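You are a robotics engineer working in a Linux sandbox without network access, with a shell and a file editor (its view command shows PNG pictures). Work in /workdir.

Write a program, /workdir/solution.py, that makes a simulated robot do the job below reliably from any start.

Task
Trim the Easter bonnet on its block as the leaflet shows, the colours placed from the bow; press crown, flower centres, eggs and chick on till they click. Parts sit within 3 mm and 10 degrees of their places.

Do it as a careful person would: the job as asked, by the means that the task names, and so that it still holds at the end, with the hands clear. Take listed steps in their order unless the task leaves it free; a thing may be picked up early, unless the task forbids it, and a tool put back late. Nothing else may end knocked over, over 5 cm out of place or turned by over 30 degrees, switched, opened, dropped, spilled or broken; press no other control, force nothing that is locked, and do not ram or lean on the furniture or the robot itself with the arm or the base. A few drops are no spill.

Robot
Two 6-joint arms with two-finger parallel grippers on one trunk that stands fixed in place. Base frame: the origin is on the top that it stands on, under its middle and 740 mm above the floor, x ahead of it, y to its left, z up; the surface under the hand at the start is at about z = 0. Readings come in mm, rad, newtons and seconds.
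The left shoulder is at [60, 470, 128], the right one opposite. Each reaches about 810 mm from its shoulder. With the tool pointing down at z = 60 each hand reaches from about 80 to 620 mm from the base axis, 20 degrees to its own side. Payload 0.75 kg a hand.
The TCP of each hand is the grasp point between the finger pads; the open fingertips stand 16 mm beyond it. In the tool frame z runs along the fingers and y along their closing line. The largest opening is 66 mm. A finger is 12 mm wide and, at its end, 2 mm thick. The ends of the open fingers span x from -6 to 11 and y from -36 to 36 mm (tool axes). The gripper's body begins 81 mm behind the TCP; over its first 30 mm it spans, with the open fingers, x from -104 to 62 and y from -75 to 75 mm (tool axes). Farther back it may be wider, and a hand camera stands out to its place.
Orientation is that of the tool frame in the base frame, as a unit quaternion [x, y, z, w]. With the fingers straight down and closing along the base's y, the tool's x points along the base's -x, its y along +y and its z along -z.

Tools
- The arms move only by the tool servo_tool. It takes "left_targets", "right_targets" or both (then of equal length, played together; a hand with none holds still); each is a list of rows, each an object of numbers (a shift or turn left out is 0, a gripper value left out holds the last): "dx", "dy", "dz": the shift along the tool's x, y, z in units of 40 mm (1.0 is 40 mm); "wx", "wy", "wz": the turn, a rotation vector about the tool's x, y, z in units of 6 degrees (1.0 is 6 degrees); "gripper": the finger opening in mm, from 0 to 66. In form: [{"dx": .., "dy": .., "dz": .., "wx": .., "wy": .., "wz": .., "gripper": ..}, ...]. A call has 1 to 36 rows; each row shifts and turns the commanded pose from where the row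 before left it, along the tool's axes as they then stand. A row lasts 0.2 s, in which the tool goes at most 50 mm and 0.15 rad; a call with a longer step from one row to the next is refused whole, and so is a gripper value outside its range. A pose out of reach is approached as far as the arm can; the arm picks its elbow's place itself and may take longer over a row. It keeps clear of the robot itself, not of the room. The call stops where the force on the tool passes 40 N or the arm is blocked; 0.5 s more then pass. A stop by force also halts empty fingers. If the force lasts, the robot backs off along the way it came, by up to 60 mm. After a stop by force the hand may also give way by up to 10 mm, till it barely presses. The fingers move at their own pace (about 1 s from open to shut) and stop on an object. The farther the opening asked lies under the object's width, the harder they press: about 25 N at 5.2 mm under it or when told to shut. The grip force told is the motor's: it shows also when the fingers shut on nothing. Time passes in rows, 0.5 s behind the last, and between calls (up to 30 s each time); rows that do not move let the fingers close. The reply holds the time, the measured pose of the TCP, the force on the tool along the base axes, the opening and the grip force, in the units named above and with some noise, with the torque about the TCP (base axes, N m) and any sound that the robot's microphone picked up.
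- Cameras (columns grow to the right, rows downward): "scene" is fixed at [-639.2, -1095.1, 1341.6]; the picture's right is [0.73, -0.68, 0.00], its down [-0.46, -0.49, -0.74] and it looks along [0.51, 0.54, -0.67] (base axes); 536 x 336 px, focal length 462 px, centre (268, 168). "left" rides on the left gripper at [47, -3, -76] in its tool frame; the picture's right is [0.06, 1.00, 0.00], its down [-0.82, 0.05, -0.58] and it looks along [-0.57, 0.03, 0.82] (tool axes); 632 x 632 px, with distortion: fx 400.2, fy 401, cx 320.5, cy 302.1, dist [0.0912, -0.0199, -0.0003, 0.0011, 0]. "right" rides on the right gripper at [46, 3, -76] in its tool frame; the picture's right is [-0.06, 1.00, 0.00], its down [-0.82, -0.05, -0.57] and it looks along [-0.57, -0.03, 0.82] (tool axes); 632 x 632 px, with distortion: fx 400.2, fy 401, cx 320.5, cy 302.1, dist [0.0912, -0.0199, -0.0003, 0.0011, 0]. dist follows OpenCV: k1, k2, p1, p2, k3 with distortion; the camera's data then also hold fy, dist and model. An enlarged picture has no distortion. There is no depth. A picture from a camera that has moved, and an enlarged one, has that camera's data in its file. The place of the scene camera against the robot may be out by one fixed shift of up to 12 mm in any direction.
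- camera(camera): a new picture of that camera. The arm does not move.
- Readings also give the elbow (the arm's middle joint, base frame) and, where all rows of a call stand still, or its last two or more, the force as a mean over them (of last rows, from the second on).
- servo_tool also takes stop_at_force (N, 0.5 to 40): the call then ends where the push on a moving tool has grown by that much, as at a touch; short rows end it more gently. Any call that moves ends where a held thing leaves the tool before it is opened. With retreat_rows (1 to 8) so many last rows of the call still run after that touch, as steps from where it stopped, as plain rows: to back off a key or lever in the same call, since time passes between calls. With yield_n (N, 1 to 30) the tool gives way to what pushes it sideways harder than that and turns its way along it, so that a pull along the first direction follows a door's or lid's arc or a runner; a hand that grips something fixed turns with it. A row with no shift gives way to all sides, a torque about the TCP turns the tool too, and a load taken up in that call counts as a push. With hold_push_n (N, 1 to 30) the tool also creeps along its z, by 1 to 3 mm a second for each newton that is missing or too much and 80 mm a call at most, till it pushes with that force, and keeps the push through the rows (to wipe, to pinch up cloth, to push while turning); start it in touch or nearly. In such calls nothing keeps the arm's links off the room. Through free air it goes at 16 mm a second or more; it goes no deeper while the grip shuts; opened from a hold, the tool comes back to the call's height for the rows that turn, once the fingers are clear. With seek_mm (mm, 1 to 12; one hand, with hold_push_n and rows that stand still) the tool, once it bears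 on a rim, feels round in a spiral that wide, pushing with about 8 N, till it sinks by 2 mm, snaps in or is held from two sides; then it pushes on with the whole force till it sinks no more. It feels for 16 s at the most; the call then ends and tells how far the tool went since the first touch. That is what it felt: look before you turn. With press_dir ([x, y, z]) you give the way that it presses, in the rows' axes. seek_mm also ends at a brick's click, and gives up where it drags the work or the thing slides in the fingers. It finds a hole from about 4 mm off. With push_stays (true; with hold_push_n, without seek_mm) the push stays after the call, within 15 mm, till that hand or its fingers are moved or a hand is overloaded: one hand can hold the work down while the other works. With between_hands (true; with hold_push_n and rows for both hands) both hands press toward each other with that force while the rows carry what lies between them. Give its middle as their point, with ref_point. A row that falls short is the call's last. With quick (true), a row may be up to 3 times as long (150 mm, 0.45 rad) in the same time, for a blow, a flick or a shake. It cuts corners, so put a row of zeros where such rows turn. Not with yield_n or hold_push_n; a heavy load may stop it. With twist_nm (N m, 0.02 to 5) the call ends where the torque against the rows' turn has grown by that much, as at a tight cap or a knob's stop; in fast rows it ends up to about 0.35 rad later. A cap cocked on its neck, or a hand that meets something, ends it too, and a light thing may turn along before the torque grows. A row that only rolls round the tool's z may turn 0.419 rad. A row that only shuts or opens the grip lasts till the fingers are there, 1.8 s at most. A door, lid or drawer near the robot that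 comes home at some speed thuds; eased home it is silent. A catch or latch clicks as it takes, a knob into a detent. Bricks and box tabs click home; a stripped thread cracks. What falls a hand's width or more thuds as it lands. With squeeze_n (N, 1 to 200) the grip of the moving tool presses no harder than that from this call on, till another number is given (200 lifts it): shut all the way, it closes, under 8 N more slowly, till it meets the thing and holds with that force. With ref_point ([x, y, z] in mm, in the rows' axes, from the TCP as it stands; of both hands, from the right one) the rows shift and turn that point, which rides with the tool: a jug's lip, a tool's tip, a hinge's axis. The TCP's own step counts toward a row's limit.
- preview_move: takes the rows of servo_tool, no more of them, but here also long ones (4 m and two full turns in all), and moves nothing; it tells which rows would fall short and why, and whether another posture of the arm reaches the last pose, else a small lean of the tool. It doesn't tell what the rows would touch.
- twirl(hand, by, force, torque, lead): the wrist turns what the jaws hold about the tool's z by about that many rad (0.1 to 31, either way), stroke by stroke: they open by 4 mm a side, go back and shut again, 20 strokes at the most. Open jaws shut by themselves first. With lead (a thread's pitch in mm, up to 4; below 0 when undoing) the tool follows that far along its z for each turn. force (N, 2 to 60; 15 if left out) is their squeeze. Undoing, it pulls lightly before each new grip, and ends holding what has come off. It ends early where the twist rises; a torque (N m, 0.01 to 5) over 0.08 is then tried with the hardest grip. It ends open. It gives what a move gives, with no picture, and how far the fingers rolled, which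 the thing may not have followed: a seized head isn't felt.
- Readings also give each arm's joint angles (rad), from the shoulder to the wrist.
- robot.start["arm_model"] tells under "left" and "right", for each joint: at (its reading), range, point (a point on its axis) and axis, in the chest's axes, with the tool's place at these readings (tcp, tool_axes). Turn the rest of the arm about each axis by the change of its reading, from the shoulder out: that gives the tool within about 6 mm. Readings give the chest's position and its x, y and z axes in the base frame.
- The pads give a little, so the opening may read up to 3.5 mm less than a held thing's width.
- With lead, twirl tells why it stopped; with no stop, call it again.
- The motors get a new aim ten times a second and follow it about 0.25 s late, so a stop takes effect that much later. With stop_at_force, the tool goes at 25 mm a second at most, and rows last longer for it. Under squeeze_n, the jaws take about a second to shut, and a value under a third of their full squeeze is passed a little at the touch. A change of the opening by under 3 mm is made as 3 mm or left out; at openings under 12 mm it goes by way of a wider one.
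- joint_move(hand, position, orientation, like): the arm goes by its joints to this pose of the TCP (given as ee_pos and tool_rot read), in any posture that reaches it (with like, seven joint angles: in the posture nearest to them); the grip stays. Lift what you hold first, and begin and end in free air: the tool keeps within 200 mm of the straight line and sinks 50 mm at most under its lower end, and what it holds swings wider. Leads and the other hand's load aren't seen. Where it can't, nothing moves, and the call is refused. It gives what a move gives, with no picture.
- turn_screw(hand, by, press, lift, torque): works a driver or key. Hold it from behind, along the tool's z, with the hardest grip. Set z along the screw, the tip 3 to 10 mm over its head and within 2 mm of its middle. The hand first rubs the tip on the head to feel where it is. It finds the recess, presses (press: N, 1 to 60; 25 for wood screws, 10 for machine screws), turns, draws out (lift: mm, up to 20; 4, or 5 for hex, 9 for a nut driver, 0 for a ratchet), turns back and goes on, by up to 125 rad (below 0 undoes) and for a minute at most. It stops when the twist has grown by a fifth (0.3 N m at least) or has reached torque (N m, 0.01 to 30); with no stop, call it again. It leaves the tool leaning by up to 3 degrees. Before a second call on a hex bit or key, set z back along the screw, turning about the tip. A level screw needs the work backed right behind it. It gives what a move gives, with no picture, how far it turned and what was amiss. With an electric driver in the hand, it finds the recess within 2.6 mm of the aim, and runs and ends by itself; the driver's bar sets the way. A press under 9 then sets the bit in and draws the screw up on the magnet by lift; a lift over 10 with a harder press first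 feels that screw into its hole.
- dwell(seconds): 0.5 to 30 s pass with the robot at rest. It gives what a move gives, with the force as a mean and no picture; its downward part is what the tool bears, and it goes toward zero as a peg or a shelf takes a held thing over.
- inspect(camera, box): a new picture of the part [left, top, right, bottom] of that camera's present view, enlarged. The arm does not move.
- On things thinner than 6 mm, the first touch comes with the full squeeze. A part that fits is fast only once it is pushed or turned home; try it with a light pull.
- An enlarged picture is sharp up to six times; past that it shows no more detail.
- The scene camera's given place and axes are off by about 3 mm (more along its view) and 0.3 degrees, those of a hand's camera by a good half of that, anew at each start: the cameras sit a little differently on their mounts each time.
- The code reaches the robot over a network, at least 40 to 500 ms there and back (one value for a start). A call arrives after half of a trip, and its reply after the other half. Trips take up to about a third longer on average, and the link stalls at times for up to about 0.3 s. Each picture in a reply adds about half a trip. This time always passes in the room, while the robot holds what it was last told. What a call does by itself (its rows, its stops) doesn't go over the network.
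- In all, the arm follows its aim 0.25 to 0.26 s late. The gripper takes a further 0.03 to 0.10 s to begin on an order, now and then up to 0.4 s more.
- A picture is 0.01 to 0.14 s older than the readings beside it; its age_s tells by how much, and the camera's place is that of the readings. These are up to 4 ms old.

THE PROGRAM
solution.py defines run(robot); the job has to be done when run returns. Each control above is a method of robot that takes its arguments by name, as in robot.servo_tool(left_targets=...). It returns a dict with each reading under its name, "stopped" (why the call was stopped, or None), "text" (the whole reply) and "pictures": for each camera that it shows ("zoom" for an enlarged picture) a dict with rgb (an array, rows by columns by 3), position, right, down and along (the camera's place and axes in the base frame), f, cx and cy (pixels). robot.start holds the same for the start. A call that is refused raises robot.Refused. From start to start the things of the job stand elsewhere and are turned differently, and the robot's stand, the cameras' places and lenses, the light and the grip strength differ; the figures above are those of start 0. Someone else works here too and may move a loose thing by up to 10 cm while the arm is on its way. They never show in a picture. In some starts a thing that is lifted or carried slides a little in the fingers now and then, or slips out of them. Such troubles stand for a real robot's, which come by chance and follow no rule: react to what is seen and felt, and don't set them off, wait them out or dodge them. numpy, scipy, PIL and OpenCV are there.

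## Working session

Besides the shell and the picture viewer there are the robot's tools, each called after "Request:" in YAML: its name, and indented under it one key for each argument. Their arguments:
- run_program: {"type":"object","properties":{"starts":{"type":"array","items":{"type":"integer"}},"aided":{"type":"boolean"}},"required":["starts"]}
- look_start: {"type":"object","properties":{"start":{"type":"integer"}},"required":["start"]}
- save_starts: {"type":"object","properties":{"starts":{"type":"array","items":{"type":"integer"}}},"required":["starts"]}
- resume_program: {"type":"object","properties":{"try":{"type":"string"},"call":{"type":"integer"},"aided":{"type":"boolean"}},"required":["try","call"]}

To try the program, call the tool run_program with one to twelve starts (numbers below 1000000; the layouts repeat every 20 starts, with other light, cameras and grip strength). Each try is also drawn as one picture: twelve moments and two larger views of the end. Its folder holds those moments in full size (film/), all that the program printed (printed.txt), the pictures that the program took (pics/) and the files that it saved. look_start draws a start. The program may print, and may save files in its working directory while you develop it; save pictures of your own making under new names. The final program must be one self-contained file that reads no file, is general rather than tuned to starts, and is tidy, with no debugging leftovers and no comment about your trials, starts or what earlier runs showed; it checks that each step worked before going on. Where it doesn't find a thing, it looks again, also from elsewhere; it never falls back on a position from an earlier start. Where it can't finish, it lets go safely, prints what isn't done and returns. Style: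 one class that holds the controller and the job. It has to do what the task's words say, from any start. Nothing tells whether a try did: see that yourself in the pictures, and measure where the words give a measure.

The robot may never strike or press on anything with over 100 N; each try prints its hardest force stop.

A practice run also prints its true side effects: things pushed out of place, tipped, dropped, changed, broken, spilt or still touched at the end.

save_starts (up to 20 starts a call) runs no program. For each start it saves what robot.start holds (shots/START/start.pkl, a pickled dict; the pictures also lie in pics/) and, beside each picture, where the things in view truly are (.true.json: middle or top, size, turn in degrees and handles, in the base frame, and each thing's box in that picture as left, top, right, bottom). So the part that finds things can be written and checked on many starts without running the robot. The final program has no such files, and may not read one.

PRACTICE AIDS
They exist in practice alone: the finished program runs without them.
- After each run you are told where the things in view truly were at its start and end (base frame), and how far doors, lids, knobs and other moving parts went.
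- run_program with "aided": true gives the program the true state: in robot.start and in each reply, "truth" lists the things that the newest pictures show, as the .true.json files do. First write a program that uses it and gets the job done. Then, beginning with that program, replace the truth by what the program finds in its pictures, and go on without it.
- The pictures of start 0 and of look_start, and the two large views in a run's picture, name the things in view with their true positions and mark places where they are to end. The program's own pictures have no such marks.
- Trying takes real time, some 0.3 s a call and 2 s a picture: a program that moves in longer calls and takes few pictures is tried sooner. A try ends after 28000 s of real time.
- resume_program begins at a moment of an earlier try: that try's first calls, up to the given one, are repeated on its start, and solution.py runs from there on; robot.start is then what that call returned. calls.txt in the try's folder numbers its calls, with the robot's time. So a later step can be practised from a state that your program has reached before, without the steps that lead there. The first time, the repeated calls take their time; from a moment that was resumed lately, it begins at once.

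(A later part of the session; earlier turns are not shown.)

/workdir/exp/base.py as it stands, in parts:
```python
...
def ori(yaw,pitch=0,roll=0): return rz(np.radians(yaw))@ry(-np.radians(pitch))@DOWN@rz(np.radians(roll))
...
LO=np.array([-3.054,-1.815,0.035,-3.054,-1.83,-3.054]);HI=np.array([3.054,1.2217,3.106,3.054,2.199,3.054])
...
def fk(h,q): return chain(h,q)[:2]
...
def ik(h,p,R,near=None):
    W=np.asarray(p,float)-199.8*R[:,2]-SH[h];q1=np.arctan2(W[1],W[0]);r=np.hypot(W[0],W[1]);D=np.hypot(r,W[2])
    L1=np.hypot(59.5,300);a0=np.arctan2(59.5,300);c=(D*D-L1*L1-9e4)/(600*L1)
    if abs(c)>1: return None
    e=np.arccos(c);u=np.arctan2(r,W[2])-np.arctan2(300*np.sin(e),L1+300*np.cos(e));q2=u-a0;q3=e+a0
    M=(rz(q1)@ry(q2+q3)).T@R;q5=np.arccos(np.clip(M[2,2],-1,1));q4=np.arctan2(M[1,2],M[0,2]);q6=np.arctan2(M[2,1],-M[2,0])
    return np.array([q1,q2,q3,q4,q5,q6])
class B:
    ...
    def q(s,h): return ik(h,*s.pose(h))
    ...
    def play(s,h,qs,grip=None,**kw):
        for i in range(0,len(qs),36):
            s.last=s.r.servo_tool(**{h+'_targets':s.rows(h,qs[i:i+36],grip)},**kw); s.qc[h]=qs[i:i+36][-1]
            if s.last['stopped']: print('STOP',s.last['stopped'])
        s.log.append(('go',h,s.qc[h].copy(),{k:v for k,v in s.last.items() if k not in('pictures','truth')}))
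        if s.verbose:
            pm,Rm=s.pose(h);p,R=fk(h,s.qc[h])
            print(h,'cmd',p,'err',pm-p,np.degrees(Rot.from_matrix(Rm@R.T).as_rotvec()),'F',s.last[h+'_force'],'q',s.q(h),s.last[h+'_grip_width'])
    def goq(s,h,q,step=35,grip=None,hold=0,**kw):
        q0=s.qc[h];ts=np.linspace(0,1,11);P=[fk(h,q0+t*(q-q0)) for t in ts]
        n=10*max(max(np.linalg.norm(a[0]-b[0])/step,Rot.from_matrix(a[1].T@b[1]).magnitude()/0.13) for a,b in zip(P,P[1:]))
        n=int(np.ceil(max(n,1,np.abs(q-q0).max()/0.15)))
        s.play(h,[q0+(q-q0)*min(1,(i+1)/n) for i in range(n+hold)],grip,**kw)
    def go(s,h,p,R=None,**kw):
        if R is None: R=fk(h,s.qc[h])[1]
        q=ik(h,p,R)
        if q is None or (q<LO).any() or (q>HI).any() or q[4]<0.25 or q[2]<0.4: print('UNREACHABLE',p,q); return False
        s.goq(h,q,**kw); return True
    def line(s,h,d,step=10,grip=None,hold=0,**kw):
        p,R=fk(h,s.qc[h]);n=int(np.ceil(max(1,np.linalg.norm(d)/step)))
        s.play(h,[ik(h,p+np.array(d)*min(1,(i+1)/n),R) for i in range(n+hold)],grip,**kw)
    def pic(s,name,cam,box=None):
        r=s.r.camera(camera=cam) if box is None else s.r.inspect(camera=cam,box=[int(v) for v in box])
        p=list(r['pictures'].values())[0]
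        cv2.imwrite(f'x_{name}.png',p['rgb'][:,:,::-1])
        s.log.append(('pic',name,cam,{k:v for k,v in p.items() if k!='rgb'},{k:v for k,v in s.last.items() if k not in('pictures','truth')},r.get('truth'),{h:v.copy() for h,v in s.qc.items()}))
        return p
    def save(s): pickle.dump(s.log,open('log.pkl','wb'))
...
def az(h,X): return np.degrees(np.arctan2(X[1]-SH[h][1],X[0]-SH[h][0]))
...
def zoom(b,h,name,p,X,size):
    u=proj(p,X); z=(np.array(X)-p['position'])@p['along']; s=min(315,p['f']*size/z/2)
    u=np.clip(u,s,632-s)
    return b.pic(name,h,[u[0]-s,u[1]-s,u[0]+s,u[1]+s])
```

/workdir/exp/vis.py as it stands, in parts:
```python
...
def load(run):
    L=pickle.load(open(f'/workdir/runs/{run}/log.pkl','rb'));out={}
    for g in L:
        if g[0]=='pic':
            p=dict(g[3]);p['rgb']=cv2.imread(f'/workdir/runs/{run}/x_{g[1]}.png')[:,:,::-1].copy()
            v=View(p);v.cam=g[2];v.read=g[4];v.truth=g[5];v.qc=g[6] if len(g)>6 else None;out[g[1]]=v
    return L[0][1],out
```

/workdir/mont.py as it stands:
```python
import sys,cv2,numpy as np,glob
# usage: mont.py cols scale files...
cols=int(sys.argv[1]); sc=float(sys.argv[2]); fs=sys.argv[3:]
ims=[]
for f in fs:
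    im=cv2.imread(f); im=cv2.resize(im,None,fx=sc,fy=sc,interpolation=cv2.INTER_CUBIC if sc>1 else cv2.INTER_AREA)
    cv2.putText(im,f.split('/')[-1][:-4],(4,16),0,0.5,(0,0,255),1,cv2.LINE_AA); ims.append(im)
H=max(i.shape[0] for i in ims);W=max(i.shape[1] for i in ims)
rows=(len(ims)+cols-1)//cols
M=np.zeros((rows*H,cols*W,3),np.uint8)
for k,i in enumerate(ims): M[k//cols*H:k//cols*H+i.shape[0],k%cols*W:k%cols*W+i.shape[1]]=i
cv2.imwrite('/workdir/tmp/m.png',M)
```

View /workdir/tmp/m.png

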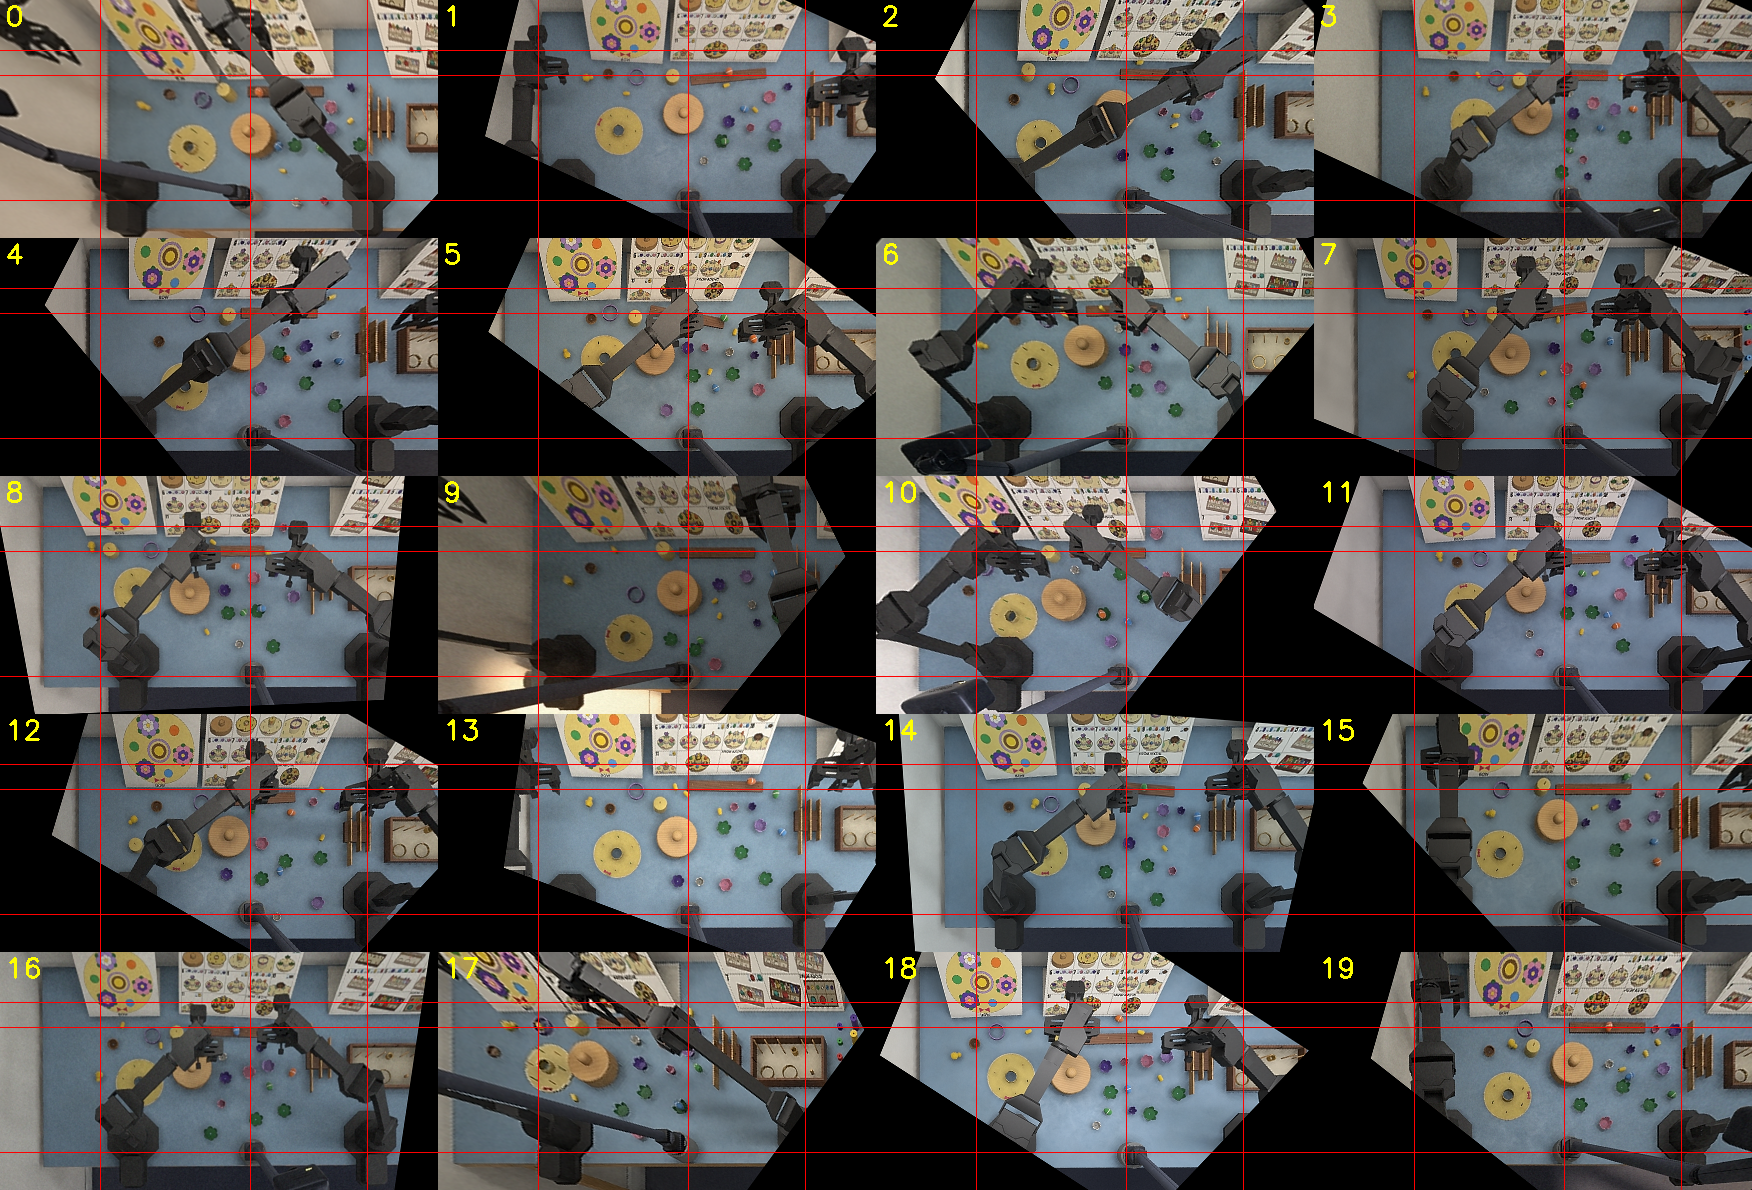

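```bash
cd /workdir; python3 -c "
import json
for i in (8,16,18):
    print(i,[(t['name'],[int(v) for v in t['centre']]) for t in json.load(open(f'shots/{i}/pics/000_scene.true.json'))['things']])
"; cat > exp/e6.py <<'E'
def run(robot):
    b=B(robot); h='left'; b.verbose=False
    T={}
    def upd(L):
        for t in L or []:
            if t['name'] not in T or t['centre'][1]>T[t['name']]['centre'][1]: T[t['name']]=t
    upd(robot.start['truth'])
    b.go('right',[330,-470,220],ori(0,0))
    X=np.array(T['bonnet brim']['centre']);X[2]=3
    a=az(h,X); rng=np.random.default_rng(1); n=0
    while n<7:
        yaw=a+rng.uniform(-50,50);pitch=rng.uniform(-30,30);roll=rng.uniform(-70,70);dist=rng.uniform(250,330)
        R=ori(yaw,pitch,roll); cam=np.array([47.,0,-76]); d=np.array([-0.29,0,0.957])
        p=X-R@(cam+d*dist); q=ik(h,p,R)
        if q is None or (q<LO+.1).any() or (q>HI-.1).any() or q[4]<0.4 or q[2]<0.5 or p[2]<130 or p[0]>430 or p[0]<170 or abs(q[3])>1.3: continue
        b.goq(h,q,hold=1); b.pic(f'v{n:02d}',h); n+=1
    for w in (66,50,35,20,8,0):
        b.play(h,[b.qc[h]]*2,grip=w); b.pic(f'fing{w:02d}',h)
    b.play(h,[b.qc[h]]*2,grip=66)
    names=['wooden hat block','bonnet crown','lilac hatband','yarn nest','felt chick','flower centre','felt leaf ring','L','S','egg']
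    for name in names:
        if name=='L': t=max((t for k,t in T.items() if k.startswith('large')),key=lambda t:t['centre'][1])
        elif name=='S': t=max((t for k,t in T.items() if k.startswith('small')),key=lambda t:t['centre'][1])
        elif name=='egg':
            c=[t for k,t in T.items() if k.endswith('egg')]
            if not c: continue
            t=max(c,key=lambda t:t['centre'][1])
        else: t=T[name]
        X=np.array(t['centre']);size=max(t['size'])*1.25+25;print(t)
        for k,(dy,pitch,dist) in enumerate([(0,-12,200),(-25,20,230),(25,48,270)]):
            if 'block' in name: dist+=70
            for pt in (pitch,pitch+10,pitch-10,pitch-20):
                R=ori(az(h,X)+dy,pt);p=X-R@(np.array([47.,0,-76])+np.array([-0.3,0,0.954])*dist);q=ik(h,p,R)
                if q is not None and q[4]>0.3 and q[2]>0.4 and q[4]<2.15 and q[1]>-1: break
            else: continue
            if k==0: 
                b.line(h,[0,0,max(1,170-fk(h,b.qc[h])[0][2])],step=35); q2=ik(h,p+[0,0,60],R)
                if q2 is not None: b.goq(h,q2)
            b.goq(h,q,hold=1)
            nm=name.split()[-1]+str(k)
            pc=b.pic(nm+'_w',h); upd(b.log[-1][5]); zoom(b,h,nm,pc,X,size)
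    b.line(h,[0,0,60],step=35)
    b.go(h,[330,170,200],ori(-90,0))
    b.go('right',[300,-260,150],ori(90,62)); b.pic('grip_a','right')
    b.go(h,[330,170,200],ori(0,0)); b.pic('grip_b','right')
    b.go(h,[330,170,200],ori(0,0),grip=20,hold=4); b.pic('grip_c','right')
    b.go(h,[330,330,250],ori(-20,0))
    b.go('right',[440,-100,180],ori(30,35)); pc=b.pic('lf','right')
    b.save()
E
cat exp/base.py exp/e6.py > solution.py
```

```text
8 [('wooden hat block', [312, 245, 34]), ('bonnet brim', [330, 454, 13]), ('lilac hatband', [491, 397, 7]), ('yarn nest', [250, 622, 7]), ('felt leaf ring', [242, 95, 6]), ('large pink flower', [378, -7, 9]), ('small purple flower', [397, -88, 9]), ('felt leaf ring', [250, -21, 6]), ('large lilac flower', [304, -163, 9]), ('small white flower', [119, 51, 9]), ('felt leaf ring', [109, -83, 6]), ('large purple flower', [329, 109, 9]), ('small pink flower', [576, -123, 9]), ('bonnet crown', [486, 554, 26]), ('felt chick', [501, 630, 12]), ('flower centre', [522, 154, 8])]
16 [('wooden hat block', [329, 236, 34]), ('bonnet brim', [281, 443, 13]), ('lilac hatband', [466, 391, 7]), ('yarn nest', [434, 547, 7]), ('felt leaf ring', [131, -18, 6]), ('large pink flower', [316, 10, 9]), ('small purple flower', [410, -34, 9]), ('felt leaf ring', [77, 162, 6]), ('large lilac flower', [340, -67, 9]), ('small white flower', [379, 113, 9]), ('felt leaf ring', [165, -130, 6]), ('large purple flower', [295, 102, 9]), ('small pink flower', [192, 119, 9]), ('bonnet crown', [470, 294, 26]), ('felt chick', [303, 603, 12]), ('flower centre', [509, 509, 8])]
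18 [('wooden hat block', [314, 238, 34]), ('bonnet brim', [307, 466, 13]), ('lilac hatband', [484, 522, 7]), ('yarn nest', [439, 609, 7]), ('felt leaf ring', [245, 77, 6]), ('large pink flower', [365, -64, 9]), ('small purple flower', [173, -7, 9]), ('felt leaf ring', [239, -189, 6]), ('large lilac flower', [382, -141, 9]), ('small white flower', [114, 133, 9]), ('felt leaf ring', [160, -78, 6]), ('large purple flower', [345, 98, 9]), ('small pink flower', [363, 23, 9]), ('bonnet crown', [466, 285, 26]), ('felt chick', [391, 680, 12]), ('flower centre', [484, 398, 8])]
```

Request:
run_program:
  starts: [16,10]
  aided: true

```text
start 16: the program ran to its end; ended at 206 s after 138 calls; force stops 1, the hardest at 40 N; side effects: none; picture: runs/009_start16/film.png
truly, at the start (base frame, mm): wooden hat block middle [329.0, 236.0, 34.0], turned -96.0 degrees; bonnet brim middle [281.0, 443.0, 13.0], turned -94.0 degrees; lilac hatband middle [466.0, 391.0, 7.0], turned -90.0 degrees; yarn nest middle [434.0, 547.0, 7.0], turned 65.0 degrees; felt leaf ring middle [131.0, -18.0, 6.0], turned 110.0 degrees; large pink flower middle [316.0, 10.0, 9.0], turned -76.0 degrees; small purple flower middle [410.0, -34.0, 9.0], turned -51.0 degrees; felt leaf ring middle [77.0, 162.0, 6.0], turned 125.0 degrees; large lilac flower middle [340.0, -67.0, 9.0], turned -75.0 degrees; small white flower middle [379.0, 113.0, 9.0], turned -172.0 degrees; felt leaf ring middle [165.0, -130.0, 6.0], turned 64.0 degrees; large purple flower middle [295.0, 102.0, 9.0], turned -74.0 degrees; small pink flower middle [192.0, 119.0, 9.0], turned -65.0 degrees; bonnet crown middle [470.0, 294.0, 26.0], turned -91.0 degrees; felt chick middle [303.0, 603.0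, 12.0], turned -110.0 degrees; flower centre middle [509.0, 509.0, 8.0], turned 77.0 degrees
truly, at the end (base frame, mm): wooden hat block middle [329.0, 236.0, 34.0], turned -96.0 degrees; bonnet brim middle [281.0, 444.0, 13.0], turned -94.0 degrees; lilac hatband middle [466.0, 391.0, 7.0], turned -90.0 degrees; yarn nest middle [434.0, 547.0, 7.0], turned 65.0 degrees; felt leaf ring middle [131.0, -18.0, 6.0], turned 110.0 degrees; large pink flower middle [316.0, 10.0, 9.0], turned -76.0 degrees; small purple flower middle [410.0, -34.0, 9.0], turned -51.0 degrees; felt leaf ring middle [77.0, 162.0, 6.0], turned 125.0 degrees; large lilac flower middle [340.0, -67.0, 9.0], turned -75.0 degrees; small white flower middle [379.0, 113.0, 9.0], turned -172.0 degrees; felt leaf ring middle [165.0, -130.0, 6.0], turned 64.0 degrees; large purple flower middle [295.0, 102.0, 9.0], turned -74.0 degrees; small pink flower middle [192.0, 119.0, 9.0], turned -65.0 degrees; bonnet crown middle [470.0, 294.0, 26.0], turned -91.0 degrees; felt chick middle [303.0, 603.0, 12.0], turned -110.0 degrees; flower centre middle [509.0, 509.0, 8.0], turned 77.0 degrees
{'name': 'wooden hat block', 'centre': [329.0, 236.0, 34.0], 'size': [156.0, 156.0, 67.0], 'yaw': -96.0, 'tilt': 0, 'foot_top_z': [0.0, 67.0]}
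{'name': 'bonnet crown', 'centre': [470.0, 294.0, 26.0], 'size': [55.0, 55.0, 52.0], 'yaw': -91.0, 'tilt': 0, 'foot_top_z': [0.0, 52.0]}
{'name': 'lilac hatband', 'centre': [466.0, 391.0, 7.0], 'size': [62.0, 62.0, 13.0], 'yaw': -90.0, 'tilt': 0, 'foot_top_z': [0.0, 13.0]}
{'name': 'yarn nest', 'centre': [434.0, 547.0, 7.0], 'size': [45.0, 45.0, 13.0], 'yaw': 65.0, 'tilt': 0, 'foot_top_z': [0.0, 13.0]}
{'name': 'felt chick', 'centre': [303.0, 603.0, 12.0], 'size': [27.0, 27.0, 40.0], 'yaw': -110.0, 'tilt': 97, 'foot_top_z': [-6.0, 31.0]}
{'name': 'flower centre', 'centre': [509.0, 509.0, 8.0], 'size': [16.0, 16.0, 26.0], 'yaw': 77.0, 'tilt': 87, 'foot_top_z': [-3.0, 18.0]}
STOP stopped in row 13 (left hand): the force on the tool passed its limit at 40 N (the readings are from after the stop); the commanded pose is now the measured one
{'name': 'felt leaf ring', 'centre': [77.0, 162.0, 6.0], 'size': [60.0, 54.0, 12.0], 'yaw': 125.0, 'tilt': 0, 'foot_top_z': [0.0, 12.0]}
{'name': 'large purple flower', 'centre': [295.0, 102.0, 9.0], 'size': [51.0, 48.0, 17.0], 'yaw': -74.0, 'tilt': 0, 'foot_top_z': [0.0, 17.0]}
{'name': 'small pink flower', 'centre': [192.0, 119.0, 9.0], 'size': [33.0, 31.0, 17.0], 'yaw': -65.0, 'tilt': 0, 'foot_top_z': [0.0, 17.0]}

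start 10: the program ran to its end; ended at 206 s after 149 calls; force stops 0; side effects: none; picture: runs/009_start10/film.png
truly, at the start (base frame, mm): wooden hat block middle [302.0, 232.0, 34.0], turned -85.0 degrees; bonnet brim middle [242.0, 445.0, 13.0], turned -88.0 degrees; lilac hatband middle [439.0, 558.0, 7.0], turned 172.0 degrees; yarn nest middle [347.0, 622.0, 7.0], turned -145.0 degrees; felt leaf ring middle [251.0, 82.0, 6.0], turned -81.0 degrees; large pink flower middle [568.0, -129.0, 9.0], turned 168.0 degrees; small purple flower middle [249.0, -193.0, 9.0], turned -143.0 degrees; felt leaf ring middle [412.0, 16.0, 6.0], turned 43.0 degrees; large lilac flower middle [142.0, 51.0, 9.0], turned -5.0 degrees; small white flower middle [425.0, 193.0, 9.0], turned -23.0 degrees; felt leaf ring middle [319.0, -79.0, 6.0], turned -92.0 degrees; large purple flower middle [412.0, -81.0, 9.0], turned -77.0 degrees; small pink flower middle [400.0, -168.0, 9.0], turned 36.0 degrees; bonnet crown middle [488.0, 287.0, 26.0], turned 119.0 degrees; flower centre middle [499.0, 198.0, 23.0], turned -91.0 degrees; blue felt egg middle [221.0, -14.0, 12.0], turned -124.0 degrees
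truly, at the end (base frame, mm): wooden hat block middle [302.0, 232.0, 34.0], turned -85.0 degrees; bonnet brim middle [242.0, 445.0, 13.0], turned -88.0 degrees; lilac hatband middle [439.0, 558.0, 7.0], turned 172.0 degrees; yarn nest middle [347.0, 622.0, 7.0], turned -145.0 degrees; felt leaf ring middle [251.0, 82.0, 6.0], turned -81.0 degrees; large pink flower middle [568.0, -129.0, 9.0], turned 168.0 degrees; small purple flower middle [249.0, -193.0, 9.0], turned -143.0 degrees; felt leaf ring middle [412.0, 16.0, 6.0], turned 43.0 degrees; large lilac flower middle [142.0, 51.0, 9.0], turned -5.0 degrees; small white flower middle [425.0, 193.0, 9.0], turned -23.0 degrees; felt leaf ring middle [319.0, -79.0, 6.0], turned -92.0 degrees; large purple flower middle [412.0, -81.0, 9.0], turned -77.0 degrees; small pink flower middle [400.0, -168.0, 9.0], turned 36.0 degrees; bonnet crown middle [488.0, 287.0, 26.0], turned 119.0 degrees; flower centre middle [499.0, 198.0, 23.0], turned -91.0 degrees; blue felt egg middle [221.0, -14.0, 12.0], turned -124.0 degrees
{'name': 'wooden hat block', 'centre': [302.0, 232.0, 34.0], 'size': [156.0, 156.0, 67.0], 'yaw': -85.0, 'tilt': 0, 'foot_top_z': [0.0, 67.0]}
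{'name': 'bonnet crown', 'centre': [488.0, 287.0, 26.0], 'size': [55.0, 55.0, 52.0], 'yaw': 119.0, 'tilt': 0, 'foot_top_z': [0.0, 52.0]}
{'name': 'lilac hatband', 'centre': [439.0, 558.0, 7.0], 'size': [62.0, 62.0, 13.0], 'yaw': 172.0, 'tilt': 0, 'foot_top_z': [0.0, 13.0]}
{'name': 'yarn nest', 'centre': [347.0, 622.0, 7.0], 'size': [45.0, 45.0, 13.0], 'yaw': -145.0, 'tilt': 0, 'foot_top_z': [0.0, 13.0]}
{'name': 'felt chick', 'centre': [441.0, 643.0, 12.0], 'size': [27.0, 27.0, 40.0], 'yaw': -159.0, 'tilt': 96, 'foot_top_z': [-7.0, 31.0]}
{'name': 'flower centre', 'centre': [499.0, 198.0, 23.0], 'size': [16.0, 16.0, 26.0], 'yaw': -91.0, 'tilt': 0, 'foot_top_z': [10.0, 36.0]}
{'name': 'felt leaf ring', 'centre': [251.0, 82.0, 6.0], 'size': [60.0, 54.0, 12.0], 'yaw': -81.0, 'tilt': 0, 'foot_top_z': [0.0, 12.0]}
{'name': 'large lilac flower', 'centre': [142.0, 51.0, 9.0], 'size': [51.0, 48.0, 17.0], 'yaw': -5.0, 'tilt': 0, 'foot_top_z': [0.0, 17.0]}
{'name': 'small white flower', 'centre': [425.0, 193.0, 9.0], 'size': [33.0, 31.0, 17.0], 'yaw': -23.0, 'tilt': 0, 'foot_top_z': [0.0, 17.0]}
{'name': 'orange felt egg', 'centre': [251.0, 87.0, 15.0], 'size': [25.0, 25.0, 33.0], 'yaw': 124.0, 'tilt': 98, 'foot_top_z': [-5.0, 35.0]}
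```

```bash
cd /workdir; python3 mont.py 6 0.47 $(ls runs/009_start16/x_*.png | grep -v '_w.png' | grep -v x_v | grep -v fing)
```

```text
(no output)
```

View /workdir/tmp/m.png

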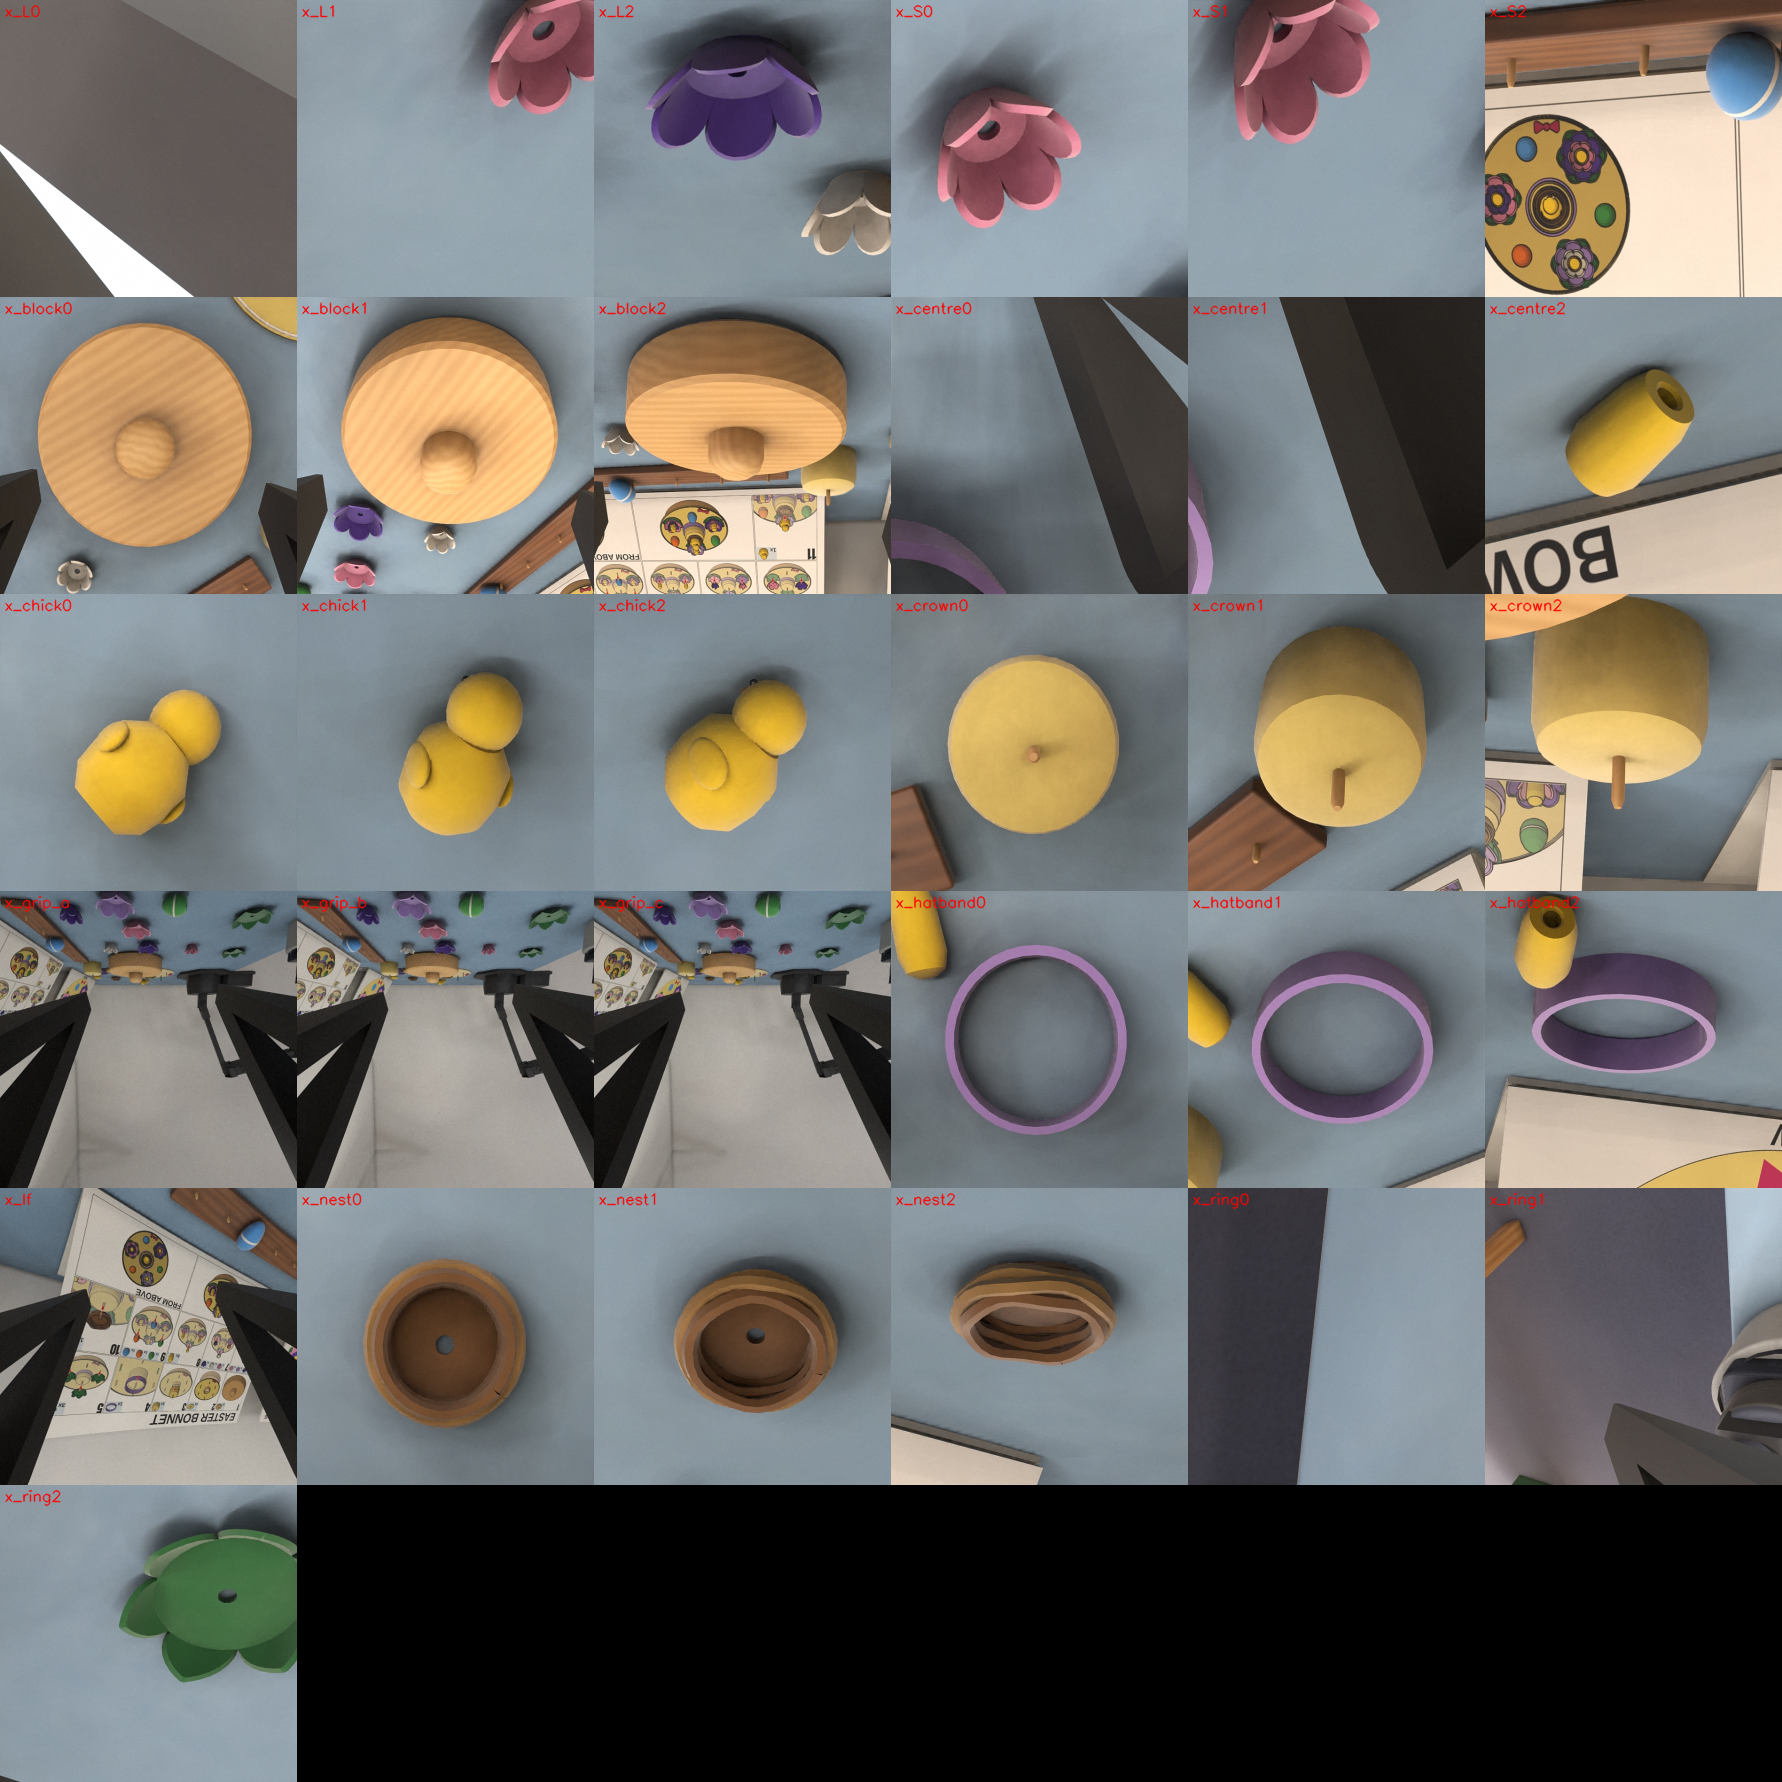

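```bash
cd /workdir; r=runs/009_start10; python3 mont.py 4 0.68 $r/x_grip_*.png $r/x_fing20.png $r/x_egg?.png $r/x_fing00.png $r/x_centre?.png $r/x_chick2.png
```

```text
(no output)
```

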